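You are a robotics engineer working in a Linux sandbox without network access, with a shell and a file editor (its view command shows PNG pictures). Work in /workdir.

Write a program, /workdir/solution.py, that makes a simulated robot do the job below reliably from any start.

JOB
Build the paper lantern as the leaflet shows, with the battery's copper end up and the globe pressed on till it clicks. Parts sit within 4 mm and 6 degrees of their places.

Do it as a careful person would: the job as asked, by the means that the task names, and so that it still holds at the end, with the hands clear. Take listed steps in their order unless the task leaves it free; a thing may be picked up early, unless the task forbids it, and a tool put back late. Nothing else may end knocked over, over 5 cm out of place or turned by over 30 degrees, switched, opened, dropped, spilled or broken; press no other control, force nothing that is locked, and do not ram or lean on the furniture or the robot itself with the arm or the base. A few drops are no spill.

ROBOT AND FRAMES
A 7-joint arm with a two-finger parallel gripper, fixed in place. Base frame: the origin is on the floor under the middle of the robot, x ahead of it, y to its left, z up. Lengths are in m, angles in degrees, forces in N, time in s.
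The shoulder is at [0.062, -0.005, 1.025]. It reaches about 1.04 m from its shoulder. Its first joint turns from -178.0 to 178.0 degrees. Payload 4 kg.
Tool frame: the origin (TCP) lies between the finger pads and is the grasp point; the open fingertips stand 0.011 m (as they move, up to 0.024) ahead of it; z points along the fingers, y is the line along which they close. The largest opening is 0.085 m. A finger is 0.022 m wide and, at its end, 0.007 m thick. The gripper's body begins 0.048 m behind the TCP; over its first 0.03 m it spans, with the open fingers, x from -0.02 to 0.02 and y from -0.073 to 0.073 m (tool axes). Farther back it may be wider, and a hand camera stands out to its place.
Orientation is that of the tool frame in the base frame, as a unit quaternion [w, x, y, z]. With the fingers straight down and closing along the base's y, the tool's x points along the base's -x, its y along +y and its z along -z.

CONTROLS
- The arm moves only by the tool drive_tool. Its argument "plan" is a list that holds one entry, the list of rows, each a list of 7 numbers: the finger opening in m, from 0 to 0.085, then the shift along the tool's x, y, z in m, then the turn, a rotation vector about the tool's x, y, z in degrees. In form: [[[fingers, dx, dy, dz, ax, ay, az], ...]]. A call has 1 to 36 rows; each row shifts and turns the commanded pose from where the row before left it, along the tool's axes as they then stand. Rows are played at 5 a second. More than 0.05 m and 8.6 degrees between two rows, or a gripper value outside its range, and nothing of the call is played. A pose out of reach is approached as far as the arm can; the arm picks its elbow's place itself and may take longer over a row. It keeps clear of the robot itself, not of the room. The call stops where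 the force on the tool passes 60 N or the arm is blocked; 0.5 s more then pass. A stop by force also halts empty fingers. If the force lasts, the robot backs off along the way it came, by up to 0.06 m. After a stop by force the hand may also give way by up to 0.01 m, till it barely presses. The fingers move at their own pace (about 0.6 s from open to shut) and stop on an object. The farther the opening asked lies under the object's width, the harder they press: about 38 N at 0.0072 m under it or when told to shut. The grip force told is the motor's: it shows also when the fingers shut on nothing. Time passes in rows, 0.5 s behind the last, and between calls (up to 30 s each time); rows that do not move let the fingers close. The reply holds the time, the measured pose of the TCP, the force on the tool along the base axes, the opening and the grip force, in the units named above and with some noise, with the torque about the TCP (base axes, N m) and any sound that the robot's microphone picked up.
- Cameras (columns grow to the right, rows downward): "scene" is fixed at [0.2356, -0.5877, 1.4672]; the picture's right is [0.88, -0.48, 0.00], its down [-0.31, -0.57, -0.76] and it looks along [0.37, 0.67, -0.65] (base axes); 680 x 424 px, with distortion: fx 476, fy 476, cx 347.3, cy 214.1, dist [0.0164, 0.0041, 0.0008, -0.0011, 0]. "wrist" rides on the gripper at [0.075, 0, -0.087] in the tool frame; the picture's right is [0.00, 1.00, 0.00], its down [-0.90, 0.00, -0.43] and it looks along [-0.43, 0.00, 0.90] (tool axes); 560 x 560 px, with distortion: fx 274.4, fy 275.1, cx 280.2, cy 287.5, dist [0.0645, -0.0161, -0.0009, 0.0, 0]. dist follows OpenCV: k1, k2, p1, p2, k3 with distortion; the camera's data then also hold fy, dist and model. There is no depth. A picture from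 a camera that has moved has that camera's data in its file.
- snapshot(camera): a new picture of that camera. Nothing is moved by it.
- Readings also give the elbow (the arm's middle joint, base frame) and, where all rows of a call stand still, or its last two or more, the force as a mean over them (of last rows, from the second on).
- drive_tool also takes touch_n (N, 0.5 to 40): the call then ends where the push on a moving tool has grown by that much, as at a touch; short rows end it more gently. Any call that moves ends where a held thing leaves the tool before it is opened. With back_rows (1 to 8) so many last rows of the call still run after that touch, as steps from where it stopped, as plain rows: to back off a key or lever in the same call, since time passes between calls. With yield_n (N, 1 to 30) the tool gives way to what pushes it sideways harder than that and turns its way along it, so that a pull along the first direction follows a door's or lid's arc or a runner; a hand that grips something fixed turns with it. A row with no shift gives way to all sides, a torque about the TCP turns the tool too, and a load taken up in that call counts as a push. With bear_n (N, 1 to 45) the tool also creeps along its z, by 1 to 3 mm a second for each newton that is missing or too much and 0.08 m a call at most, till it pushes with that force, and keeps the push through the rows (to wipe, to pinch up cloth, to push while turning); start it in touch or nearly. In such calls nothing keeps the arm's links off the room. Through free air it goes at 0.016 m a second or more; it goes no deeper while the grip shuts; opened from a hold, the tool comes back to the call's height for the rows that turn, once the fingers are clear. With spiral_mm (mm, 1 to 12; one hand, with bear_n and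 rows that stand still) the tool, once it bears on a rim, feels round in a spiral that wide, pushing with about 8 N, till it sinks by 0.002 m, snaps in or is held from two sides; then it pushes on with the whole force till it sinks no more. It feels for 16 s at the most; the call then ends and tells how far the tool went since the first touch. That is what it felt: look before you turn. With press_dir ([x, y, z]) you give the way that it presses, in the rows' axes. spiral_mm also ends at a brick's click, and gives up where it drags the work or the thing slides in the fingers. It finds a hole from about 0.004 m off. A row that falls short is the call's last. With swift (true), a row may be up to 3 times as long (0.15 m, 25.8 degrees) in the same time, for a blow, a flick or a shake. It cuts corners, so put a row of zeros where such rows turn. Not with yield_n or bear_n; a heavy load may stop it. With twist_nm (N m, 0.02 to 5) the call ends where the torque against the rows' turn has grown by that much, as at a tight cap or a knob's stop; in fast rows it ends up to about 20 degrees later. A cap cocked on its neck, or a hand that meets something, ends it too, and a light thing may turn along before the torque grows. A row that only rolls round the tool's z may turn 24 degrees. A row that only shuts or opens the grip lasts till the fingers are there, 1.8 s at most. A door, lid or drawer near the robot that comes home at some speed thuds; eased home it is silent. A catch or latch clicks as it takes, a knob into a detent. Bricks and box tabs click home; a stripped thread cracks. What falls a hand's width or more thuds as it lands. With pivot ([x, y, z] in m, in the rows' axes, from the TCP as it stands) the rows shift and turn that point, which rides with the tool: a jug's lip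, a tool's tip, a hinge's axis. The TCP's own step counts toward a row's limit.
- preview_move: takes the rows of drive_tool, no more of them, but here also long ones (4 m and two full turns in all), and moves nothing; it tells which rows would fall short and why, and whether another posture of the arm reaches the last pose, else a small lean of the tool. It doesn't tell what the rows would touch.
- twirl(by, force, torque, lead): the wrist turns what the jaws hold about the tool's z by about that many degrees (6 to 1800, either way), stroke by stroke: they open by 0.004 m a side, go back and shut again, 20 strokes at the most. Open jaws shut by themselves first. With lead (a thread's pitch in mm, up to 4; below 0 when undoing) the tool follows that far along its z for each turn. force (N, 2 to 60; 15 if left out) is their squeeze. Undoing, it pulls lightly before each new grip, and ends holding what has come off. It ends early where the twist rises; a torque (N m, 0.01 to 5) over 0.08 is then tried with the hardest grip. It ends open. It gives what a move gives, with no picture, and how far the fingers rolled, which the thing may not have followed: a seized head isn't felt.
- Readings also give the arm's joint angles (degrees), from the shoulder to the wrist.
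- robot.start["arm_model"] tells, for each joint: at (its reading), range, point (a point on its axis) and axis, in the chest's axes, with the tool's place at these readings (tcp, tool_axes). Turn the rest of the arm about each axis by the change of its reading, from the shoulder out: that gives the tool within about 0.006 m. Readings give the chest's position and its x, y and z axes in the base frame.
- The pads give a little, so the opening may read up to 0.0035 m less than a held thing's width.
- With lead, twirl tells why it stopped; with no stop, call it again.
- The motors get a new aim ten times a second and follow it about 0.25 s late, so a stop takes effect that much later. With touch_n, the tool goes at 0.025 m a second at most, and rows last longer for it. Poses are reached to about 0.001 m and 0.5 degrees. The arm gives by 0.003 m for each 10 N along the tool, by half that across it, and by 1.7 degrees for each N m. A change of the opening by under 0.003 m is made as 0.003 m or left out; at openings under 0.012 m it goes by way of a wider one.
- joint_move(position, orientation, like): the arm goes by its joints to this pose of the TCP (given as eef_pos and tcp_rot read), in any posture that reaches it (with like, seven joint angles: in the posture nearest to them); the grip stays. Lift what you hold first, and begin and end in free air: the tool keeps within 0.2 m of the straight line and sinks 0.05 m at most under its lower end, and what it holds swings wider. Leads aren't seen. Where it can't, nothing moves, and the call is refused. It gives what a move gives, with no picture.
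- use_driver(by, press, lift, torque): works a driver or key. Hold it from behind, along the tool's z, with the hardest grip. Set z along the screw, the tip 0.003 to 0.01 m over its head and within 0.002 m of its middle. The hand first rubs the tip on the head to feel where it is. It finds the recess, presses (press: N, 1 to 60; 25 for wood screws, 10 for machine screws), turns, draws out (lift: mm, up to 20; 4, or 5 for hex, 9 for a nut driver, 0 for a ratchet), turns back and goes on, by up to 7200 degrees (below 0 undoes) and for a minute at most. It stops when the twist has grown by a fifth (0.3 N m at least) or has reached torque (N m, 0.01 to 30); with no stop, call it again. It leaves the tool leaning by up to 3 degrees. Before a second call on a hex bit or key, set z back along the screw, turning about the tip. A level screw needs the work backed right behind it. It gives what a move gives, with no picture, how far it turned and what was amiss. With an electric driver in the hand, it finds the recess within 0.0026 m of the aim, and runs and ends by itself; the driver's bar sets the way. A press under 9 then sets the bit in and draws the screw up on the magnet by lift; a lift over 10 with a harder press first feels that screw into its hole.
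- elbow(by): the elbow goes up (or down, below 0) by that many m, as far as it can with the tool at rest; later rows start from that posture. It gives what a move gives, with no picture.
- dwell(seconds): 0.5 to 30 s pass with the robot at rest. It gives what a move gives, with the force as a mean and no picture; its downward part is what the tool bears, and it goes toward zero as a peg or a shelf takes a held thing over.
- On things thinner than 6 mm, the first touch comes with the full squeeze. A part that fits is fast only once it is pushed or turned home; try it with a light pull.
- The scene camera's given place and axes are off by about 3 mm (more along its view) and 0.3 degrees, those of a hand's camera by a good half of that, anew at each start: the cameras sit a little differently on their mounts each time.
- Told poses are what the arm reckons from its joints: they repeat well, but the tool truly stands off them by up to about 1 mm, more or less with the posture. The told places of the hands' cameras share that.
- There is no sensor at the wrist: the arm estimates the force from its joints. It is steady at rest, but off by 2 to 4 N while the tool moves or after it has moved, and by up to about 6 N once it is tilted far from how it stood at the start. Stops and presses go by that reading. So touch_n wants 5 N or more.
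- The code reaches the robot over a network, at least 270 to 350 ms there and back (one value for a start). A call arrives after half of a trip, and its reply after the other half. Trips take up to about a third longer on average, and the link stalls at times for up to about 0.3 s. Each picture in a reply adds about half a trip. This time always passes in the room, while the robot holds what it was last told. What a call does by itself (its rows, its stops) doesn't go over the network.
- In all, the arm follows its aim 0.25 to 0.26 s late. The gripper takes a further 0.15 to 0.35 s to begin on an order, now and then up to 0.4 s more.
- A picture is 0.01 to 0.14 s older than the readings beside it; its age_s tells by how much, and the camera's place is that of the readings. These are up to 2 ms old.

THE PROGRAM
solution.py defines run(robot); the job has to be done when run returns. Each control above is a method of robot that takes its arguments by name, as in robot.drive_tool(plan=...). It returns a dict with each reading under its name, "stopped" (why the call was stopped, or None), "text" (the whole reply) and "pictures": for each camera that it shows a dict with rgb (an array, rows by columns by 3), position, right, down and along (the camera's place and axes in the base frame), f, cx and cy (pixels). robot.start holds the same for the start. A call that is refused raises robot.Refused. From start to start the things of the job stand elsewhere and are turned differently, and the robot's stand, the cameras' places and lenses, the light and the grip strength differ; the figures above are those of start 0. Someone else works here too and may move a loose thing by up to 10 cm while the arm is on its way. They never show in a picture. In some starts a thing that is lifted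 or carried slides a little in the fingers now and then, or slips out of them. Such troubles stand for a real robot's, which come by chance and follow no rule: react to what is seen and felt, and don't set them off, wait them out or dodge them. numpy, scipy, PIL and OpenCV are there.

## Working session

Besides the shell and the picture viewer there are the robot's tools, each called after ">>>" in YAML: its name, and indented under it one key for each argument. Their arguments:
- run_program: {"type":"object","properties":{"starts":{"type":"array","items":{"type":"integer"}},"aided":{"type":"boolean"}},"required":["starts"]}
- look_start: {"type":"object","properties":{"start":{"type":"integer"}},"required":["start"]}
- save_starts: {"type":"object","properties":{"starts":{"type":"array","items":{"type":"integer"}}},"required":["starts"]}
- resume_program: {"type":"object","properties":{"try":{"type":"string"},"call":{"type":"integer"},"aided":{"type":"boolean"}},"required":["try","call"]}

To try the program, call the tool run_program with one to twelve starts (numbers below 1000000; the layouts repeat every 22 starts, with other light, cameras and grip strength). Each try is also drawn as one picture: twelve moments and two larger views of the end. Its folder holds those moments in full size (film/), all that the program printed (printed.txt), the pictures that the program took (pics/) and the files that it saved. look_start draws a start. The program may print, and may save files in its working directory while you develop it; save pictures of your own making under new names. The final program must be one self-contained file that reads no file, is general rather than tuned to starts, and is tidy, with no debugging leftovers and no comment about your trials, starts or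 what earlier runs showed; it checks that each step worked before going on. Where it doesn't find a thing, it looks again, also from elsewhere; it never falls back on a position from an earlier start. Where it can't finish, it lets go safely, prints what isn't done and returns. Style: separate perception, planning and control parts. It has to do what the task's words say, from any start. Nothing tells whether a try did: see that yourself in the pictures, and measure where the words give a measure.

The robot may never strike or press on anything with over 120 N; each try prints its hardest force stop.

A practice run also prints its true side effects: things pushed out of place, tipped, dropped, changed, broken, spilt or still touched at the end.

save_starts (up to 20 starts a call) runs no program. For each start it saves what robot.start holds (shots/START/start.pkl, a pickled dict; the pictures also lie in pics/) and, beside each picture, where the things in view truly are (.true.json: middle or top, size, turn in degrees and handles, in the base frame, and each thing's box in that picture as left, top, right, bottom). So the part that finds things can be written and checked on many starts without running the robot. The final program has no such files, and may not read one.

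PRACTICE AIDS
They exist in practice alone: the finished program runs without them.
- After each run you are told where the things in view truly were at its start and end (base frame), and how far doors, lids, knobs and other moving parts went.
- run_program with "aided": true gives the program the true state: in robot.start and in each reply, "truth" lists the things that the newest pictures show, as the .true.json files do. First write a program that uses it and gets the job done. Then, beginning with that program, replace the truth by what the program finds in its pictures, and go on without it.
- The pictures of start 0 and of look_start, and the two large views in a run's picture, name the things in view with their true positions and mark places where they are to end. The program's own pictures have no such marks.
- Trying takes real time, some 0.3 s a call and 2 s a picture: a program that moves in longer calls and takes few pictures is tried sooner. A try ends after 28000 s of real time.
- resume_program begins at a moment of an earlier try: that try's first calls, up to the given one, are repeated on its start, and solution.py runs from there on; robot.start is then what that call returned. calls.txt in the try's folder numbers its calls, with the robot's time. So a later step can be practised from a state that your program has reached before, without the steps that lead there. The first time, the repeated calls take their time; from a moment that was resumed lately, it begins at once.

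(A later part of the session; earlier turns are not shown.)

```bash
cd /workdir && ls -la . src dev runs && cat dev/build.sh && cat src/a_head.py src/b_models.py
```

```text
.:
total 72
drwxr-xr-x  9 agent agent  4096 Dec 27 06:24 .
drwxr-xr-x 22 root  root   4096 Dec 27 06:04 ..
drwxr-xr-x  2 agent agent  4096 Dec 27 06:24 __pycache__
drwxr-xr-x  2 agent agent  4096 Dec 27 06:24 dev
drwxr-xr-x  2 agent agent  4096 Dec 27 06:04 pics
drwxr-xr-x 17 agent agent  4096 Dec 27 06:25 runs
drwxr-xr-x 24 agent agent  4096 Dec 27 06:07 shots
-rw-r--r--  1 agent agent 33021 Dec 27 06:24 solution.py
drwxr-xr-x  2 agent agent  4096 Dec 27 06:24 src
drwxr-xr-x  3 agent agent  4096 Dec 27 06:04 start0

dev:
total 36
drwxr-xr-x 2 agent agent 4096 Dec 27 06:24 .
drwxr-xr-x 9 agent agent 4096 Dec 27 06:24 ..
-rw-r--r-- 1 agent agent 3344 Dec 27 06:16 base_lib.py
-rwxr-xr-x 1 agent agent  155 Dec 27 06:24 build.sh
-rw-r--r-- 1 agent agent 1036 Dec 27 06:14 fit1.py
-rw-r--r-- 1 agent agent 3539 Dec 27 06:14 fit2.py
-rw-r--r-- 1 agent agent  865 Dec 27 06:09 mont.py
-rw-r--r-- 1 agent agent 3942 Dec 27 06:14 vis0.py
-rw-r--r-- 1 agent agent 1223 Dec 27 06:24 x_survey.py

runs:
total 68
drwxr-xr-x 17 agent agent 4096 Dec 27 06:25 .
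drwxr-xr-x  9 agent agent 4096 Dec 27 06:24 ..
drwxr-xr-x  4 agent agent 4096 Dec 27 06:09 003_start0
drwxr-xr-x  4 agent agent 4096 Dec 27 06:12 004_start1
drwxr-xr-x  4 agent agent 4096 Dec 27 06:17 005_start1
drwxr-xr-x  4 agent agent 4096 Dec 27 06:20 006_start1
drwxr-xr-x  4 agent agent 4096 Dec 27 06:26 007_start22
drwxr-xr-x  4 agent agent 4096 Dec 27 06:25 007_start23
drwxr-xr-x  4 agent agent 4096 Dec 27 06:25 007_start24
drwxr-xr-x  4 agent agent 4096 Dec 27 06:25 007_start25
drwxr-xr-x  4 agent agent 4096 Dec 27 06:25 007_start26
drwxr-xr-x  4 agent agent 4096 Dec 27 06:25 007_start27
drwxr-xr-x  4 agent agent 4096 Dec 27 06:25 007_start28
drwxr-xr-x  4 agent agent 4096 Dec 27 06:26 007_start29
drwxr-xr-x  4 agent agent 4096 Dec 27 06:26 007_start30
drwxr-xr-x  4 agent agent 4096 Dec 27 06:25 007_start31
drwxr-xr-x  4 agent agent 4096 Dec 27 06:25 007_start32

src:
total 48
drwxr-xr-x 2 agent agent  4096 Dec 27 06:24 .
drwxr-xr-x 9 agent agent  4096 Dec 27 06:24 ..
-rw-r--r-- 1 agent agent  2403 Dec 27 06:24 a_head.py
-rw-r--r-- 1 agent agent 11048 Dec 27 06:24 b_models.py
-rw-r--r-- 1 agent agent 13539 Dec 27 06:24 c_vision.py
-rw-r--r-- 1 agent agent  2222 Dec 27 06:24 d_plan.py
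-rw-r--r-- 1 agent agent  2586 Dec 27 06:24 e_control.py
#!/bin/bash
# usage: build.sh [extra files appended for development]
cd /workdir; cat src/[a-z]_*.py "$@" > solution.py; python3 -m py_compile solution.py
"""Builds the paper lantern: holder, battery, globe, four posts, four panels, top frame, lid.

Parts:  geometry and models -> perception -> planning -> control -> the job.
A pose is a 4 x 4 matrix in the base frame. Lengths are in m and angles in degrees, but the
models' tables are in mm. A part's origin is the middle of its underside, its z points up.
"""
import itertools

import cv2
import numpy as np
from scipy.spatial.transform import Rotation

MM = 0.001
UP = np.array([0.0, 0.0, 1.0])


class Trouble(Exception):
    """A step did not work out; the message says which and why."""


# ======================================================================================
# Geometry
# ======================================================================================

def pose(shift=(0, 0, 0), turn=(0, 0, 0)):
    """The pose with this shift and this rotation vector."""
    matrix = np.eye(4)
    matrix[:3, :3] = cv2.Rodrigues(np.radians(np.asarray(turn, float)))[0]
    matrix[:3, 3] = shift
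    return matrix


def spin(angle):
    return pose(turn=(0, 0, angle))


def raised(matrix, height):
    return pose(UP * height) @ matrix


def inverse(matrix):
    return np.linalg.inv(matrix)


def carry(matrix, points):
    return points @ matrix[:3, :3].T + matrix[:3, 3]


def turn_of(matrix):
    return np.degrees(Rotation.from_matrix(matrix[:3, :3]).as_rotvec())


def bearing(vector):
    return np.degrees(np.arctan2(vector[1], vector[0]))


def lean_of(matrix):
    """The angle between a pose's z and the upright."""
    return np.degrees(np.arccos(np.clip(matrix[2, 2], -1, 1)))


def wrapped(angle, period=360):
    return (angle + period / 2) % period - period / 2


def length(vector):
    return float(np.linalg.norm(vector))


def gap(first, second):
    """The distance and the angle between two poses."""
    return length(first[:3, 3] - second[:3, 3]), length(turn_of(inverse(first) @ second))


def blend(first, second, share):
    matrix = first @ pose(turn=share * turn_of(inverse(first) @ second))
    matrix[:3, 3] = first[:3, 3] + share * (second[:3, 3] - first[:3, 3])
    return matrix


def steps(reach, step):
    """Values from -reach to reach, 0 among them."""
    count = int(round(reach / step))
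    return np.arange(-count, count + 1) * step


def grid(xs, ys, zs=(0.0,)):
    return np.stack(np.meshgrid(xs, ys, zs, indexing="ij"), -1).reshape(-1, 3)


# ======================================================================================
# Models of the parts and of the hand
# ======================================================================================

class Shape:
    """A model made of solids (for hiding and bumping), edges and coloured spots; given in mm."""

    def __init__(self, name, folds=1, spacing=3.0):
        self.name, self.folds, self.spacing = name, folds, spacing
        self.middles, self.halves, self.is_round = np.zeros((0, 3)), np.zeros((0, 3)), np.zeros(0, bool)
        self.points, self.tangents = np.zeros((0, 3)), np.zeros((0, 3))
        self.cones, self.spots = [], []

    def solid(self, low, high, is_round=False):
        low, high = np.array(low) * MM, np.array(high) * MM
        self.middles = np.vstack([self.middles, (low + high) / 2])
        self.halves = np.vstack([self.halves, np.abs(high - low) / 2])
        self.is_round = np.append(self.is_round, is_round)
        return self

    def edge(self, start, end):
        start, span = np.array(start, float), np.subtract(end, start)
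        count = int(np.clip(length(span) / self.spacing, 2, 24))
        margin = min(0.25, 1.0 / length(span))
        self.points = np.vstack([self.points, (start + np.linspace(margin, 1 - margin, count)[:, None] * span) * MM])
        self.tangents = np.vstack([self.tangents, np.tile(span / length(span), (count, 1))])
        return self

    def loop(self, corners, z):
        for start, end in zip(corners, corners[1:] + corners[:1]):
            self.edge((*start, z), (*end, z))
        return self

    def square(self, half, z, x=0, y=0):
        return self.loop([(x + a * half, y + b * half) for a, b in CORNERS], z)

    def block(self, half_x, half_y, bottom, top):
        """A solid box with all its edges."""
        corners = [(a * half_x, b * half_y) for a, b in CORNERS]
        for corner in corners:
            self.edge((*corner, bottom), (*corner, top))
        return self.loop(corners, bottom).loop(corners, top).solid((-half_x, -half_y, bottom), (half_x, half_y, top))

    def ring(self, radius, z):
        points = circle(radius, z, max(10, int(2 * np.pi * radius / self.spacing)))
        self.points = np.vstack([self.points, points * MM])
        self.tangents = np.vstack([self.tangents, np.cross(UP, points) / radius])
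        return self

    def cone(self, bottom_radius, bottom, top_radius, top):
        """A turned solid, whose outline depends on where it is seen from."""
        self.cones.append(np.array([bottom_radius, bottom, top_radius, top]) * MM)
        radius = min(bottom_radius, top_radius)
        return self.solid((-radius, -radius, bottom), (radius, radius, top), True)

    def colour(self, name, points):
        self.spots.append((name, np.array(points, float) * MM))
        return self

    def edges(self, eye):
        """Points and tangents of the edges and of the outline, seen from eye (in the shape's frame)."""
        points, tangents = [self.points], [self.tangents]
        for r0, z0, r1, z1 in self.cones:
            cosine = (r0 + (r1 - r0) * (eye[2] - z0) / (z1 - z0)) / max(np.hypot(eye[0], eye[1]), 1e-6)
            if abs(cosine) < 0.9:
                for angle in np.arctan2(eye[1], eye[0]) + np.array([1, -1]) * np.arccos(cosine):
                    outward = np.array([np.cos(angle), np.sin(angle), 0])
                    span = outward * (r1 - r0) + UP * (z1 - z0)
                    shares = np.linspace(0.1, 0.9, max(2, int(length(span) / MM / self.spacing)))
                    points.append(outward * r0 + UP * z0 + shares[:, None] * span)
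                    tangents.append(np.tile(span / length(span), (len(shares), 1)))
        return np.vstack(points), np.vstack(tangents)

    def hides(self, eye, points):
        """Whether the solids lie between eye and each point (all in the shape's frame)."""
        halves = self.halves - 0.3 * MM
        start, way = points[:, None] - self.middles, (eye - points)[:, None] + 1e-9
        first, second = (-halves - start) / way, (halves - start) / way
        enter, leave = np.minimum(first, second).max(2), np.maximum(first, second).min(2)
        if self.is_round.any():
            a, b = (way[..., :2] ** 2).sum(2), (start * way)[..., :2].sum(2)
            root = np.sqrt(np.maximum(b * b - a * ((start[..., :2] ** 2).sum(2) - halves[:, 0] ** 2), 0))
            enter = np.where(self.is_round, np.maximum(enter, (-b - root) / a), enter)
            leave = np.where(self.is_round, np.minimum(leave, (-b + root) / a), leave)
        return (np.maximum(enter, 0) < np.minimum(leave, 1)).any(1)

    def distance(self, points):
        """The distance of each point (in the shape's frame) from the solids, below 0 inside."""
        offset = points[:, None] - self.middles
        beyond = np.abs(offset) - self.halves
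        beyond[:, self.is_round, :2] = (np.hypot(offset[..., 0], offset[..., 1]) - self.halves[:, 0])[
            :, self.is_round, None] * [1, 0] - [0, 1]
        return (np.linalg.norm(np.maximum(beyond, 0), axis=2) + np.minimum(beyond.max(2), 0)).min(1)

    def skin(self, spacing=0.012):
        """Points all over the solids' surfaces."""
        found = []
        for middle, half, is_round in zip(self.middles, self.halves, self.is_round):
            unit = grid(*(np.linspace(-1, 1, int(np.ceil(2 * h / spacing)) + 1) for h in half))
            unit = unit[np.abs(unit).max(1) > 0.999]
            if is_round:
                unit[:, :2] /= np.maximum(np.hypot(unit[:, :1], unit[:, 1:2]), 1)
            found.append(middle + unit * half)
        return np.vstack(found)


class Thing:
    """A shape at a pose."""

    def __init__(self, shape, at):
        self.shape, self.pose = shape, at

    @property
    def place(self):
        return self.pose[:3, 3]

    def at(self, other_pose):
        return Thing(self.shape, other_pose)

    def hides(self, eye, points):
        back = inverse(self.pose)
        return self.shape.hides(carry(back, eye), carry(back, points))

    def distance(self, points):
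        return self.shape.distance(carry(inverse(self.pose), points))


def circle(radius, z, count=8):
    angles = np.arange(count) * 2 * np.pi / count
    return np.c_[radius * np.cos(angles), radius * np.sin(angles), np.full(count, z)]


def around(half, z):
    """The corners and the middles of the sides of a square."""
    return [(a * half, b * half, z) for a in (-1, 0, 1) for b in (-1, 0, 1) if a or b]


def column(bottom, top, count=4, x=0, y=0):
    return [(x, y, z) for z in np.linspace(bottom, top, count)]


CORNERS = [(-1, -1), (1, -1), (1, 1), (-1, 1)]
SLOTS = (-66, -22, 22, 66)          # along either stand
SOCKET = 55                         # the posts' and panels' distance from the base's middle

BASE = Shape("base", 4).block(78, 78, 0, 26).square(20.8, 26)
for _a, _b in CORNERS:
    BASE.square(9.6, 26, _a * SOCKET, _b * SOCKET)
BASE.colour("dark", around(70, 26)).colour("dark", around(35, 26)).colour("pale", around(92, 13))

HOLDER = Shape("holder", 4, 2.5).block(20, 20, 0, 16).cone(19.6, 16, 19.6, 45).cone(16.4, 45, 16.4, 51)
HOLDER.ring(19.6, 45).ring(16.4, 51).ring(13.4, 51)
HOLDER.colour("black", column(4, 30) + around(14, 6)).colour("pale", circle(52, 15))

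BATTERY = Shape("battery", 0, 2.5).cone(12.8, 0, 12.8, 48.5).ring(12.8, 0).ring(12.8, 35).ring(12.6, 48.5).ring(3.5, 50)
BATTERY.colour("blue", column(2, 14, 3)).colour("warm", circle(8, 48.5, 4)).colour("pale", circle(36, 30))

GLOBE = Shape("globe", 0, 2.5).cone(20.2, 0, 20.2, 26).ring(20.2, 0).ring(17, 0).ring(20.2, 26)
GLOBE.cone(20.2, 26, 22.2, 35).cone(22.2, 35, 22.4, 44).cone(22.4, 44, 18.5, 54).cone(18.5, 54, 7, 63)
GLOBE.colour("warm", np.vstack([circle(12, 6, 4), circle(12, 14, 4)])).colour("white", circle(9, 48, 4))
GLOBE.colour("pale", circle(40, 10))

POST = Shape("post", 1, 2.0).solid((-9, -9, 0), (9, 9, 150))        # grooved toward its x and y
_section = [(-9, -9), (9, -9), (9, -3.25), (4.5, -3.25), (4.5, 3.25), (9, 3.25),
            (9, 9), (3.25, 9), (3.25, 4.5), (-3.25, 4.5), (-3.25, 9), (-9, 9)]
POST.loop(_section, 150).loop(_section, 0).colour("wood", column(30, 145, 6))
for _corner in _section:
    if max(map(abs, _corner)) == 9:
        POST.edge((*_corner, 0), (*_corner, 150))

PANEL = Shape("panel", 2, 1.5).block(49.5, 2.5, 0, 131)
PANEL.colour("wood", [(x, 0, 128) for x in (-45, -20, 20, 45)] + column(40, 110, 3, 46) + column(40, 110, 3, -46))

FRAME = Shape("top frame", 4).square(74, 20).square(74, 0).square(43.5, 20).square(43.5, 12)
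for _a, _b in CORNERS:
    FRAME.edge((74 * _a, 74 * _b, 0), (74 * _a, 74 * _b, 20))
for _side in (-1, 1):
    FRAME.solid((-74, 43.5 * _side, 12), (74, 74 * _side, 20)).solid((43.5 * _side, -74, 12), (74 * _side, 74, 20))
    FRAME.solid((-74, 65 * _side, 0), (74, 74 * _side, 13)).solid((65 * _side, -74, 0), (74 * _side, 74, 13))
FRAME.colour("dark", around(66, 20)).colour("dark", around(52, 20))
FRAME.colour("pale", around(22, 10)).colour("pale", around(88, 10))

LID = Shape("lid", 4).block(50, 50, 7, 12).solid((-42.7, -42.7, 0), (42.7, 42.7, 8)).cone(12, 12, 12, 30).ring(11.5, 30.5)
LID.colour("warm", around(42, 12)).colour("dark", column(16, 28, 3)).colour("pale", around(62, 10))

POST_STAND = Shape("post stand", 2).block(92, 26, 0, 28)
POST_STAND.colour("warm", [(x, y, 28) for x in (-84, -44, 0, 44, 84) for y in (-19, 19)])
POST_STAND.colour("pale", [(x, y, 14) for x in (-104, 104) for y in (-15, 15)] + [(0, -38, 14), (0, 38, 14)])
POST_STAND.colour("wood", [point for x in SLOTS for point in column(70, 152, 3, x)])

PANEL_STAND = Shape("panel stand", 2).block(92, 62, 0, 26)
PANEL_STAND.colour("warm", [(x, y, 26) for x in (-86, -44, 0, 44, 86) for y in (-56, 56)])
PANEL_STAND.colour("pale", [(x, y, 13) for x in (-104, 104) for y in (-40, 40)] + [(0, -74, 13), (0, 74, 13)])
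PANEL_STAND.colour("wood", [(x, y, 75) for x in SLOTS for y in (-46, 46)])


def fingertip(opening):
    """How far the fingertips stand ahead of the TCP: they swing on a circle."""
    return np.sqrt(0.0572 ** 2 - (opening / 2 - 0.0059) ** 2) - 0.0329


def hand_shape(opening):
    """The fingers and the gripper's body, in the tool frame."""
    hand, half, tip = Shape("hand"), opening / MM / 2, fingertip(opening) / MM
    for side in (-1, 1):
        hand.solid((-11.5, side * (half - 0.3), tip - 38), (11.5, side * (half + 8), tip + 0.5))
        hand.solid((-12.5, side * (half + 6), tip - 45), (12.5, side * (half + 14), tip - 15))
        hand.solid((-20, side * (half - 1), tip - 75), (20, side * (half + 18), tip - 38))
        hand.solid((-15, side * half, tip - 75), (15, side * (half + 32), tip - 45))
    hand.solid((-20, -73, -100), (20, 73, -55)).solid((-20, -45, -70), (20, 45, -48))
    return hand.solid((-40, -40, -145), (40, 40, -66), True)


WRIST = Shape("wrist").solid((-47, -47, -340), (47, 47, -145), True).solid((40, -46, -180), (88, 46, -140))
WRIST.solid((52, -24, -122), (108, 24, -76)).solid((30, -15, -140), (75, 15, -100))       # the camera
```

```bash
cd /workdir && cat src/c_vision.py src/d_plan.py src/e_control.py dev/x_survey.py
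```

```text
# ======================================================================================
# Perception
# ======================================================================================

def ramp(values, zero, one):
    return np.clip((values - zero) / (one - zero), 0, 1)


class Camera:
    """Where the wrist camera sits on the tool: as the robot tells it, and as calibrated."""

    def __init__(self, picture, tool):
        self.told = inverse(tool) @ self.told_pose(picture)
        self.drift = np.zeros(3)
        self.error = np.eye(4)

    @staticmethod
    def told_pose(picture):
        matrix = pose(picture["position"])
        matrix[:3, :3] = Rotation.from_matrix(np.c_[picture["right"], picture["down"], picture["along"]]).as_matrix()
        return matrix

    @property
    def mount(self):
        return self.told @ self.error

    def tie_to_tool(self, views):
        """Splits the told offset from the tool into the part that turns with it and the part that does not."""
        rows = np.vstack([np.c_[view.reading[:3, :3], np.eye(3)] for view in views] + [0.05 * np.eye(6)[3:]])
        offsets = np.concatenate([view.told[:3, 3] - view.reading[:3, 3] for view in views] + [np.zeros(3)])
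        self.told[:3, 3], self.drift = np.split(np.linalg.lstsq(rows, offsets, rcond=None)[0], 2)
        turns = Rotation.from_matrix([view.reading[:3, :3].T @ view.told[:3, :3] for view in views])
        self.told[:3, :3] = turns.mean().as_matrix()


class View:
    """One picture of the wrist camera, with what is needed to compare models with it."""

    def __init__(self, picture, camera, reading, opening):
        self.camera, self.reading, self.told = camera, reading, Camera.told_pose(picture)
        self.fingers = hand_shape(opening)
        self.focal = np.array([picture["f"], picture.get("fy", picture["f"])])
        self.centre = np.array([picture["cx"], picture["cy"]])
        self.lens = np.array(picture.get("dist", np.zeros(5)))
        self.image = cv2.GaussianBlur(picture["rgb"].astype(np.float32), (0, 0), 0.6)
        self.size = np.array(self.image.shape[1::-1])
        self.cache = {}

    @property
    def tool(self):
        return pose(-self.camera.drift) @ self.told @ inverse(self.camera.told)

    @property
    def pose(self):
        return pose(-self.camera.drift) @ self.told @ self.camera.error

    @property
    def eye(self):
        return self.pose[:3, 3]

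    def project(self, points):
        """Pixels of these points; those behind the camera fall far outside the picture."""
        local = carry(inverse(self.pose), points)
        flat = np.clip(local[..., :2] / np.maximum(local[..., 2:], 1e-4), -1.3, 1.3)
        x, y = flat[..., 0], flat[..., 1]
        k1, k2, p1, p2, k3 = self.lens
        r2 = x * x + y * y
        radial = 1 + r2 * (k1 + r2 * (k2 + r2 * k3))
        bent = np.stack([x * radial + 2 * p1 * x * y + p2 * (r2 + 2 * x * x),
                         y * radial + 2 * p2 * x * y + p1 * (r2 + 2 * y * y)], -1)
        return np.where(local[..., 2:] > 0.01, bent * self.focal + self.centre, -1000)

    def rays(self, pixels):
        """Directions, in the base frame, of these pixels."""
        flat = cv2.undistortPoints(((pixels - self.centre) / self.focal)[:, None], np.eye(3), self.lens)[:, 0]
        return np.c_[flat, np.ones(len(flat))] @ self.pose[:3, :3].T

    def sample(self, layer, pixels):
        """A layer's values at these pixels, 0 outside the picture."""
        pixels = np.clip(np.rint(pixels).astype(int), 0, self.size - 1)
        return layer[pixels[..., 1], pixels[..., 0]]

    def remembered(self, key, make):
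        if key not in self.cache:
            self.cache[key] = make()
        return self.cache[key]

    @property
    def open_sight(self):
        """1 where the picture looks past the hand, 0 on the hand and on the border."""
        def make():
            columns, rows = np.arange(2, self.size[0], 4), np.arange(2, self.size[1], 4)
            far = self.eye + self.rays(grid(columns, rows)[:, :2])
            covered = Thing(self.fingers, self.tool).hides(self.eye, far).reshape(len(columns), -1).T
            layer = cv2.resize(1 - covered.astype(np.float32), tuple(self.size), interpolation=cv2.INTER_NEAREST)
            return cv2.erode(layer, np.ones((7, 7)), borderValue=0)
        return self.remembered("open sight", make)

    def colour(self, name):
        """How well each pixel fits a colour (0 to 1), taking the bare table for neutral."""
        def make():
            logs = np.log(cv2.GaussianBlur(self.image, (0, 0), 1.0) + 12)
            shades = np.dstack([logs.mean(2), logs[..., 0] - logs[..., 2], logs[..., 0] + logs[..., 2] - 2 * logs[..., 1]])
            seen = shades[::4, ::4][self.open_sight[::4, ::4] > 0]
            seen = seen[seen[:, 1] < np.percentile(seen[:, 1], 60)]
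            light, warmth, pink = np.moveaxis(shades - np.median(seen[seen[:, 0] > np.median(seen[:, 0])], 0), 2, 0)
            neutral = ramp(np.abs(warmth - 0.05), 0.35, 0.2)
            return {"pale": ramp(light, -0.85, -0.5) * neutral * ramp(pink, 0.12, 0.06),
                    "white": ramp(light, -0.45, -0.15) * neutral,
                    "dark": np.maximum(ramp(light, -0.5, -0.85), ramp(pink, 0.06, 0.12)) * ramp(warmth, 0.9, 0.65),
                    "black": ramp(light, -0.8, -1.2),
                    "warm": ramp(warmth, 0.15, 0.4) * ramp(light, -1.6, -1.1),
                    "wood": np.maximum(ramp(warmth, 0.25, 0.5), ramp(light, -1.0, -1.4)),
                    "blue": ramp(warmth, -0.2, -0.5),
                    "vivid": np.maximum(ramp(warmth, -0.5, -0.8), ramp(np.abs(pink), 0.6, 0.9))}
        return self.remembered("colours", make)[name]

    def grain(self, blur):
        """The edges' strength and doubled direction, as a complex layer, smeared by blur pixels."""
        def make():
            soft = np.sqrt(cv2.GaussianBlur(self.image, (0, 0), 0.6) + 12)
            slope = cv2.Scharr(soft, -1, 1, 0) / 32 + 1j * cv2.Scharr(soft, -1, 0, 1) / 32
            field = (slope * slope).sum(2) / ((np.abs(slope) ** 2).sum(2) + 0.25 ** 2)
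            return cv2.GaussianBlur(field.real, (0, 0), blur) + 1j * cv2.GaussianBlur(field.imag, (0, 0), blur)
        return self.remembered(("grain", blur), make)

    def outline(self, thing, others=()):
        """The edge points of a thing that this view shows: places, pixels, normals in the picture, weights."""
        eye = self.eye
        points, tangents = thing.shape.edges(carry(inverse(thing.pose), eye))
        points, tangents = carry(thing.pose, points), tangents @ thing.pose[:3, :3].T
        pixels = self.project(points)
        along = self.project(points + tangents * 0.1 * MM) - pixels
        keep = ((pixels > 4) & (pixels < self.size - 5)).all(1)
        for other in (thing, Thing(self.fingers, self.tool), *others):
            keep[keep] = ~other.hides(eye, points[keep])
        stretch = np.linalg.norm(along[keep], axis=1, keepdims=True) + 1e-9
        weights = np.minimum(1, stretch[:, 0] * 10 * thing.shape.spacing / 2.0)
        return points[keep], pixels[keep], along[keep][:, ::-1] * [-1, 1] / stretch, weights

    def nearest_edges(self, pixels, normals, reach):
        """How far along its normal the nearest clear edge lies from each pixel, and its contrast."""
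        offsets = np.arange(-reach - 1, reach + 1.01, 0.5)
        lines = pixels[:, None] + offsets[:, None] * normals[:, None]
        sideways = (normals[:, ::-1] * [-1, 1])[:, None]
        profile = sum(cv2.remap(self.image, (lines + side * sideways).astype(np.float32), None, cv2.INTER_CUBIC,
                                borderMode=cv2.BORDER_REPLICATE) for side in (-1, 0, 1)) / 3
        slope = np.linalg.norm(profile[:, 2:] - profile[:, :-2], axis=2)
        before, here, after, offsets = slope[:, :-2], slope[:, 1:-1], slope[:, 2:], offsets[2:-2]
        peaks = here * ((here >= before) & (here > after))
        best = np.arange(len(pixels)), np.argmax(np.sqrt(peaks) * np.exp(-0.5 * (offsets / reach) ** 2), 1)
        bend = np.minimum(before - 2 * here + after, -1e-6)[best]
        return offsets[best[1]] + np.clip(0.25 * (before - after)[best] / bend, -0.5, 0.5), peaks[best]

    def equations(self, thing, others, reach):
        """For each edge point: its place, its pixel error, the error's slope against a shift, and a weight."""
        points, pixels, normals, weights = self.outline(thing, others)
        if not len(points):
            return points, np.zeros(0), points, weights
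        errors, contrast = self.nearest_edges(pixels, normals, reach)
        moved = self.project(points[:, None] + np.eye(3) * 0.1 * MM) - pixels[:, None]
        return points, errors, (moved * normals[:, None]).sum(2) / (0.1 * MM), weights * ramp(contrast, 2.5, 10)


def twist_rows(points, slopes, frame):
    """Slopes of pixel errors against shifts along, and turns (per degree) about, a frame's axes."""
    axes = frame[:3, :3]
    return np.c_[slopes @ axes, np.radians(np.cross(points - frame[:3, 3], slopes) @ axes)]


def twist_of(matrix):
    return np.r_[matrix[:3, 3], turn_of(matrix)]


def robust_step(rows, errors, weights, spread, so_far, reach):
    """The change that best removes the errors, ignoring outliers and keeping within the expected spread."""
    change, prior = np.zeros(len(spread)), np.diag(spread ** -2.0)
    for scale in (reach, reach / 2, reach / 4, reach / 4):
        weighted = rows.T * weights / (1 + ((errors - rows @ change) / scale) ** 2)
        change = np.linalg.solve(weighted @ rows + prior, weighted @ errors - prior @ so_far)
    return change


def refine(thing, views, spread, others=(), pivot=None, expected=None, reaches=(3, 2, 2, 1.5, 1.5)):
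    """The thing, moved so that its edges fit the views.

    spread tells how far it may be from the expected pose: along (mm) and about (degrees) the axes
    of pivot, a frame given in the thing's own.
    """
    pivot = np.eye(4) if pivot is None else pivot
    home = inverse((thing.pose if expected is None else expected) @ pivot)
    spread = np.array(spread) * [MM, MM, MM, 1, 1, 1]
    for reach in reaches:
        points, errors, slopes, weights = map(np.concatenate, zip(*(v.equations(thing, others, reach) for v in views)))
        frame = thing.pose @ pivot
        change = robust_step(twist_rows(points, slopes, frame), errors, weights, spread, twist_of(home @ frame), reach)
        thing = thing.at(frame @ pose(change[:3], change[3:]) @ inverse(pivot))
    return thing


def calibrate(camera, thing, views):
    """Finds the camera's mounting error from views of one level thing; returns the thing, refitted."""
    camera.tie_to_tool(views)
    spread = np.array([0.02, 0.02, 0.01, 0.01, 0.01, 5, 0.003, 0.003, 0.005, 0.4, 0.4, 0.4])
    home = inverse(thing.pose)
    for reach in (6, 5, 4, 3, 2, 2, 1.5, 1.5):
        rows, errors, weights = [], [], []
        for view in views:
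            points, error, slopes, weight = view.equations(thing, (), reach)
            rows.append(np.c_[twist_rows(points, slopes, thing.pose), -twist_rows(points, slopes, view.pose)])
            errors.append(error)
            weights.append(weight)
        so_far = np.r_[twist_of(home @ thing.pose), twist_of(camera.error)]
        change = robust_step(*map(np.concatenate, (rows, errors, weights)), spread, so_far, reach)
        thing = thing.at(thing.pose @ pose(change[:3], change[3:6]))
        camera.error = camera.error @ pose(change[6:9], change[9:])
    return thing


def edge_match(thing, views, others=(), shifts=np.zeros((1, 3)), step=0.0):
    """How well the thing's edges lie on the views' edges (-1 to 1), for each shift of it."""
    total, count = np.zeros(len(shifts)), 8.0
    for view in views:
        points, _, normals, weights = view.outline(thing, others)
        skip = 1 + len(points) * len(shifts) // 40000
        points, normals, weights = points[::skip], normals[::skip], weights[::skip] * skip
        smear = 0.6 * step * view.focal[0] / length(thing.place - view.eye)
        grain = view.sample(view.grain(0.5 if smear < 0.8 else 1.2 if smear < 1.8 else 2.4),
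                            view.project(points + shifts[:, None]))
        total += (grain * (normals @ [1, -1j]) ** 2).real @ weights
        count += weights.sum()
    return total / count


def colour_match(thing, views, shifts=np.zeros((1, 3))):
    """How well the thing's coloured spots agree with the views (0 to 1), for each shift of it."""
    product = np.ones(len(shifts))
    for name, spots in thing.shape.spots:
        points = carry(thing.pose, spots) + shifts[:, None]
        agree, seen = 0.0, 0.0
        for view in views:
            pixels = view.project(points)
            sight = view.sample(view.open_sight, pixels)
            agree, seen = agree + (sight * view.sample(view.colour(name), pixels)).sum(1), seen + sight.sum(1)
        product *= 0.05 + 0.95 * agree / (seen + 0.1 * len(spots))
    return product ** (1 / len(thing.shape.spots))


def best_nearby(thing, views, others, turns, shifts, step):
    """The best match among these changes of the thing's pose (in its own frame), each with all the shifts."""
    best, best_score = thing, -1.0
    for turn in turns:
        turned = thing.at(thing.pose @ turn)
        scores = edge_match(turned, views, others, shifts, step)
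        if scores.max() > best_score:
            best, best_score = thing.at(pose(shifts[scores.argmax()]) @ turned.pose), scores.max()
    return best


# ======================================================================================
# Planning
# ======================================================================================

def pointing(place, heading, tilt=0.0):
    """The tool's pose with its x (the camera's side) toward heading, leaning away from it by tilt."""
    return pose(place, (0, 0, heading)) @ pose(turn=(0, -tilt, 0)) @ pose(turn=(180, 0, 0))


def line(start, end, step, turn):
    distance, angle = gap(start, end)
    count = max(1, int(np.ceil(max(distance / step, angle / turn))))
    return [blend(start, end, (index + 1) / count) for index in range(count)]


class Reach:
    """The arm as two links and a ball wrist, with the elbow up."""

    def __init__(self, start):
        model, chest = start["arm_model"], np.array(start["chest position"])
        shoulder, elbow, wrist = (np.array(model["point"][index]) for index in (1, 3, 5))
        self.shoulder = chest + [*model["point"][0][:2], shoulder[2]]
        self.upper, self.fore, self.hand = length(elbow - shoulder), length(wrist - elbow), length(model["tcp"] - wrist)
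        self.limits = np.array(model["range"])

    def wrist(self, tool):
        return tool[:3, 3] - self.hand * tool[:3, 2] - self.shoulder

    def slack(self, tool):
        """By how much the arm could stretch farther."""
        return self.upper + self.fore - length(self.wrist(tool))

    def joints(self, tool):
        wrist = self.wrist(tool)
        bend = np.arccos(np.clip((wrist @ wrist - self.upper ** 2 - self.fore ** 2) / (2 * self.upper * self.fore), -1, 1))
        dip = np.arctan2(np.hypot(*wrist[:2]), wrist[2]) - np.arctan2(self.fore * np.sin(bend),
                                                                     self.upper + self.fore * np.cos(bend))
        local = (spin(bearing(wrist)) @ pose(turn=(0, np.degrees(dip + bend), 0)))[:3, :3].T @ tool[:3, :3]
        twist, nod, roll = bearing(local[:, 2]), lean_of(local), bearing(local[2] * [-1, 1, 1])
        if abs(twist) > 110:
            twist, nod, roll = wrapped(twist + 180), -nod, roll + 180
        return np.array([bearing(wrist), np.degrees(dip), 0, np.degrees(bend), -twist, nod, wrapped(180 - roll)])


# ======================================================================================
# Control
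# ======================================================================================

class Arm:
    """Moves the tool and keeps track of the pose that it was last told to take (aim)."""

    def __init__(self, robot):
        self.robot = robot
        self._note(robot.start)
        self.aim, self.width = self.pose.copy(), min(0.085, self.opening)
        self.camera = Camera(robot.start["pictures"]["wrist"], self.pose)

    def _note(self, reply):
        w, x, y, z = reply["tcp_rot"]
        self.pose = pose(reply["eef_pos"], np.degrees(Rotation.from_quat([x, y, z, w]).as_rotvec()))
        self.opening, self.force = reply["opening"], np.array(reply["force"])
        self.joints, self.text, self.stopped = np.array(reply["joint angles"]), reply["text"], reply["stopped"]

    def follow(self, path, rest=0, **options):
        """Plays these poses, one a row, and then rests for so many rows. False if it ended early."""
        path = list(path) + [path[-1]] * rest
        for first in range(0, len(path), 36):
            part = [self.aim] + path[first:first + 36]
            rows = [[self.width, *map(float, twist_of(inverse(a) @ b))] for a, b in zip(part, part[1:])]
            self._note(self.robot.drive_tool(plan=[rows], **options))
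            if self.stopped or "out of reach" in self.text:
                line = [blend(a, b, share) for a, b in zip(part, part[1:]) for share in np.linspace(0, 1, 9)]
                self.aim = min(line, key=lambda other: np.dot(gap(other, self.pose), (1, 0.002)))
                return False
            self.aim = part[-1]
        return True

    def move(self, target, step=0.03, turn=6.0, rest=0, **options):
        """Goes straight to a pose, by at most step and turn a row."""
        return self.follow(line(self.aim, target, step, turn), rest, **options)

    def jump(self, target, like):
        """Goes to a pose by the joints, into the posture like."""
        x, y, z, w = map(float, Rotation.from_matrix(target[:3, :3]).as_quat())
        self._note(self.robot.joint_move(position=target[:3, 3].tolist(), orientation=[w, x, y, z], like=like.tolist()))
        self.aim = self.pose.copy() if self.stopped else target
        return not self.stopped

    def grip(self, width):
        self.width = float(width)
        self.follow([self.aim])

    def look(self):
        picture = self.robot.snapshot(camera="wrist")["pictures"]["wrist"]
        return View(picture, self.camera, self.pose, self.opening)


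import pickle
def run(robot):
    arm=Arm(robot); reach=Reach(robot.start); log=[]
    def snap(tag):
        o=robot.snapshot(camera='wrist'); log.append(dict(tag=tag,pic=o['pictures']['wrist'],pose=arm.pose,opening=arm.opening,truth=o.get('truth')))
        print(tag,arm.joints,np.round(reach.joints(arm.aim)),np.round(gap(arm.aim,arm.pose),4),arm.stopped)
    for i,(p,h,t) in enumerate([((0.52,-0.17,1.10),-15,15),((0.56,0.08,1.10),5,15),((0.50,0.33,1.10),30,15)]):
        T=pointing(p,h,t)
        if i==0: arm.jump(T,reach.joints(T))
        else: arm.move(T,0.045,rest=3)
        snap('ov')
    c=np.array([t for t in robot.start['truth'] if t['name']=='lantern base'][0]['centre'])
    az=bearing(c-reach.shoulder); D=np.hypot(*(c-reach.shoulder)[:2])
    for k,(h,t) in enumerate([(135,-10),(50,10),(-40,25),(-135,-10)]):
        T=pointing((0,0,0),az+h,t); M=T@arm.camera.mount
        T[:3,3]=c+(1.0-0.02*k-c[2])*UP
        while reach.slack(T)<0.03: T[:2,3]-=0.005*np.array([np.cos(np.radians(az)),np.sin(np.radians(az))])
        if k==0: arm.move(pointing((0.55,0.15,1.05),az+80),0.045,8)
        arm.move(T,0.045,8,rest=4); snap('cal')
    pickle.dump(dict(log=log,start=robot.start),open('log.pkl','wb'))
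```

```bash
cd /workdir && cat dev/mont.py dev/vis0.py && python3 - <<'E'
import pickle,sys,numpy as np
sys.path.insert(0,'dev')
from mont import mont
d=pickle.load(open('runs/007_start22/log.pkl','rb'))
print([ (l['tag']) for l in d['log']])
for t in d['start']['truth']: print(t)
print(d['start'].keys())
imgs=[l['pic']['rgb'] for l in d['log']]
from PIL import Image
W=np.vstack([np.hstack(imgs[:3]),np.hstack(imgs[3:6])])
Image.fromarray(W).save('/tmp/a.png')
E
```

```text
import cv2,numpy as np,sys
def mont(files,out,cols=3,scale=1.0,crop=None):
    ims=[]
    for f in files:
        im=cv2.imread(f) if isinstance(f,str) else f
        if crop: im=im[crop[1]:crop[3],crop[0]:crop[2]]
        if scale!=1: im=cv2.resize(im,None,fx=scale,fy=scale,interpolation=cv2.INTER_CUBIC if scale>1 else cv2.INTER_AREA)
        im=im.copy()
        if isinstance(f,str): cv2.putText(im,f.split('/')[-1][:-4],(3,14),0,0.5,(0,255,0),1)
        ims.append(im)
    h=max(i.shape[0] for i in ims); w=max(i.shape[1] for i in ims)
    ims=[cv2.copyMakeBorder(i,0,h-i.shape[0],0,w-i.shape[1],0) for i in ims]
    while len(ims)%cols: ims.append(np.zeros_like(ims[0]))
    cv2.imwrite(out,np.vstack([np.hstack(ims[i:i+cols]) for i in range(0,len(ims),cols)]))
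if __name__=='__main__':
    mont(sys.argv[4:],sys.argv[1],int(sys.argv[2]),float(sys.argv[3]))
import numpy as np, cv2, pickle
from scipy.spatial.transform import Rotation as Rot
from scipy.optimize import least_squares
def rv(v): return cv2.Rodrigues(np.asarray(v,float))[0]
class View:
    def __init__(s,pic):
        s.rgb=pic['rgb']; s.c0=np.array(pic['position'],float)
        R=np.array([pic['right'],pic['down'],pic['along']],float).T
        u,_,vt=np.linalg.svd(R); s.R0=u@vt
        s.f=np.array([pic['f'],pic.get('fy',pic['f'])]); s.pp=np.array([pic['cx'],pic['cy']]); s.d=np.array(pic['dist'])
        s.img=cv2.GaussianBlur(s.rgb.astype(np.float32),(0,0),0.6)
        s.set(np.zeros(7))
    def set(s,m):
        s.c=s.c0+s.R0@m[:3]; s.R=s.R0@rv(m[3:6]); s.k=1+m[6]
    def proj(s,X):
        Y=(X-s.c)@s.R; x=Y[:,:2]/np.maximum(Y[:,2:],1e-3); r2=(x*x).sum(1,keepdims=True)
        k1,k2,p1,p2,k3=s.d; xy=x[:,:1]*x[:,1:]
        t=np.hstack([2*p1*xy+p2*(r2+2*x[:,:1]**2),p1*(r2+2*x[:,1:]**2)+2*p2*xy])
        return (x*(1+r2*(k1+r2*(k2+r2*k3)))+t)*s.f*s.k+s.pp
    def ray(s,uv):
        K=np.array([[s.f[0]*s.k,0,s.pp[0]],[0,s.f[1]*s.k,s.pp[1]],[0,0,1]])
        x=cv2.undistortPoints(np.array(uv,float).reshape(-1,1,2),K,s.d).reshape(-1,2)
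        return np.c_[x,np.ones(len(x))]@s.R.T
    def edge(s,uv,n,r):
        t=np.arange(-r-1,r+1.01,0.5); tn=np.c_[-n[:,1],n[:,0]]
        pr=0
        for o in (-1,0,1):
            P=(uv+o*tn)[:,None]+t[None,:,None]*n[:,None]
            pr=pr+cv2.remap(s.img,P[...,0].astype(np.float32),P[...,1].astype(np.float32),cv2.INTER_CUBIC,borderMode=cv2.BORDER_REPLICATE)/3
        g=np.linalg.norm(pr[:,2:]-pr[:,:-2],axis=2); t=t[1:-1]
        pk=(g[:,1:-1]>=g[:,:-2])&(g[:,1:-1]>=g[:,2:])
        i=np.argmax(pk*g[:,1:-1]*np.exp(-0.5*(t[1:-1]/r)**2),1)+1; k=np.arange(len(g))
        a,b,c=g[k,i-1],g[k,i],g[k,i+1]
        off=t[i]+0.25*(a-c)/np.minimum(a-2*b+c,-1e-6)
        return off,b*pk[k,i-1]
def seg(a,b,n):
    a=np.array(a,float);b=np.array(b,float);t=(np.arange(n)+0.5)/n*0.84+0.08
    return a+t[:,None]*(b-a),np.tile((b-a)/np.linalg.norm(b-a),(n,1))
def cat(l): return np.vstack([x[0] for x in l]),np.vstack([x[1] for x in l])
def sq(cx,cy,h,z,n,hy=None):
    hy=h if hy is None else hy
    c=[(cx-h,cy-hy,z),(cx+h,cy-hy,z),(cx+h,cy+hy,z),(cx-h,cy+hy,z)]
    return cat([seg(c[i],c[(i+1)%4],n) for i in range(4)])
def circ(r,z,n):
    t=np.arange(n)*2*np.pi/n
    return np.c_[r*np.cos(t),r*np.sin(t),np.full(n,z)],np.c_[-np.sin(t),np.cos(t),0*t]
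def gripmask(uv):
    return (uv[:,1]>455)|((uv[:,1]>318)&(np.abs(uv[:,0]-280)>82))|(uv.min(1)<4)|(uv.max(1)>555)
def fit(views,model,x0,prior,radii=(8,5,3,2,1.5),verbose=True):
    """model(x,i)->world pts,tangents ; sets the view itself"""
    x=np.array(x0,float); x0=x.copy()
    for r in radii:
        obs=[]
        for i,v in enumerate(views):
            P,T=model(x,i); uv=v.proj(P); d=v.proj(P+1e-4*T)-uv; d/=np.linalg.norm(d,axis=1,keepdims=True)+1e-12; n=np.c_[-d[:,1],d[:,0]]
            off,g=v.edge(uv,n,r); ok=(g>8)&~gripmask(uv)
            obs.append((uv+off[:,None]*n,n,ok))
        def res(x):
            return np.concatenate([(((lambda P:v.proj(P))(model(x,i)[0])-o[0])*o[1]).sum(1)[o[2]] for i,(v,o) in enumerate(zip(views,obs))]+[(x-x0)/prior*0.3])
        s=least_squares(res,x,loss='cauchy',f_scale=max(0.3,r/4),x_scale=np.minimum(prior,0.01),max_nfev=15); x=s.x
    if verbose: print('n',len(s.fun),'median res',np.median(np.abs(s.fun)))
    return x
def overlay(v,P,scale=4,pad=12,size=None):
    uv=v.proj(P); lo=np.clip(uv.min(0)-pad,0,550).astype(int); hi=np.clip(uv.max(0)+pad,lo+10,None).astype(int)
    im=v.rgb[lo[1]:hi[1],lo[0]:hi[0],::-1]
    if size: scale=size/max(im.shape[:2])
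    im=cv2.resize(im,None,fx=scale,fy=scale,interpolation=cv2.INTER_CUBIC)
    for p in (uv-lo+0.5)*scale-0.5: cv2.circle(im,tuple((p*16).astype(int).tolist()),18,(0,255,0),-1,cv2.LINE_AA,4)
    return im
def pose(p,yaw): return np.array(p),rv([0,0,yaw])
def tf(PT,p,R): return PT[0]@R.T+p,PT[1]@R.T
['ov', 'ov', 'ov', 'cal', 'cal', 'cal', 'cal']
{'name': 'lantern base', 'centre': [0.677, 0.039, 0.753], 'size': [0.156, 0.156, 0.026], 'yaw': -171.0, 'tilt': 0, 'foot_top_z': [0.74, 0.766]}
{'name': 'lamp holder', 'centre': [0.749, 0.217, 0.765], 'size': [0.04, 0.04, 0.051], 'yaw': 1.0, 'tilt': 0, 'foot_top_z': [0.74, 0.791]}
{'name': 'battery', 'centre': [0.636, -0.119, 0.765], 'size': [0.026, 0.026, 0.05], 'yaw': -127.0, 'tilt': 0, 'foot_top_z': [0.74, 0.79]}
{'name': 'grooved post', 'centre': [0.519, 0.292, 0.821], 'size': [0.018, 0.018, 0.15], 'yaw': 89.0, 'tilt': 0, 'foot_top_z': [0.746, 0.896]}
{'name': 'paper panel', 'centre': [0.644, 0.323, 0.811], 'size': [0.099, 0.005, 0.131], 'yaw': -8.0, 'tilt': 3, 'foot_top_z': [0.746, 0.877]}
{'name': 'grooved post', 'centre': [0.518, 0.248, 0.821], 'size': [0.018, 0.018, 0.15], 'yaw': 179.0, 'tilt': 0, 'foot_top_z': [0.746, 0.896]}
{'name': 'paper panel', 'centre': [0.639, 0.286, 0.811], 'size': [0.099, 0.005, 0.131], 'yaw': -8.0, 'tilt': 3, 'foot_top_z': [0.746, 0.877]}
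{'name': 'grooved post', 'centre': [0.517, 0.204, 0.821], 'size': [0.018, 0.018, 0.15], 'yaw': 89.0, 'tilt': 0, 'foot_top_z': [0.746, 0.896]}
{'name': 'paper panel', 'centre': [0.632, 0.236, 0.811], 'size': [0.099, 0.005, 0.131], 'yaw': -8.0, 'tilt': 3, 'foot_top_z': [0.746, 0.877]}
{'name': 'grooved post', 'centre': [0.516, 0.16, 0.821], 'size': [0.018, 0.018, 0.15], 'yaw': 179.0, 'tilt': 0, 'foot_top_z': [0.746, 0.896]}
{'name': 'paper panel', 'centre': [0.626, 0.192, 0.811], 'size': [0.099, 0.005, 0.131], 'yaw': -8.0, 'tilt': 3, 'foot_top_z': [0.746, 0.877]}
{'name': 'top frame', 'centre': [0.702, -0.24, 0.75], 'size': [0.148, 0.148, 0.02], 'yaw': -81.0, 'tilt': 0, 'foot_top_z': [0.74, 0.76]}
{'name': 'lantern lid', 'centre': [0.539, -0.174, 0.755], 'size': [0.1, 0.1, 0.031], 'yaw': 4.0, 'tilt': 0, 'foot_top_z': [0.74, 0.771]}
{'name': 'lamp globe', 'centre': [0.503, 0.052, 0.763], 'size': [0.045, 0.045, 0.063], 'yaw': -146.0, 'tilt': 100, 'foot_top_z': [0.727, 0.798]}
{'name': 'pink conditioner bottle', 'centre': [0.53, -0.395, 0.798], 'size': [0.048, 0.048, 0.116], 'yaw': -96.0, 'tilt': 0, 'foot_top_z': [0.74, 0.856]}
{'name': 'blue shampoo bottle', 'centre': [0.615, -0.44, 0.798], 'size': [0.048, 0.048, 0.116], 'yaw': -85.0, 'tilt': 0, 'foot_top_z': [0.74, 0.856]}
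dict_keys(['stopped', 'text', 't', 'eef_pos', 'tcp_rot', 'force', 'moment', 'opening', 'grasp_force', 'joint angles', 'elbow', 'chest position', 'chest axes', 'truth', 'pictures', 'arm_model'])
```

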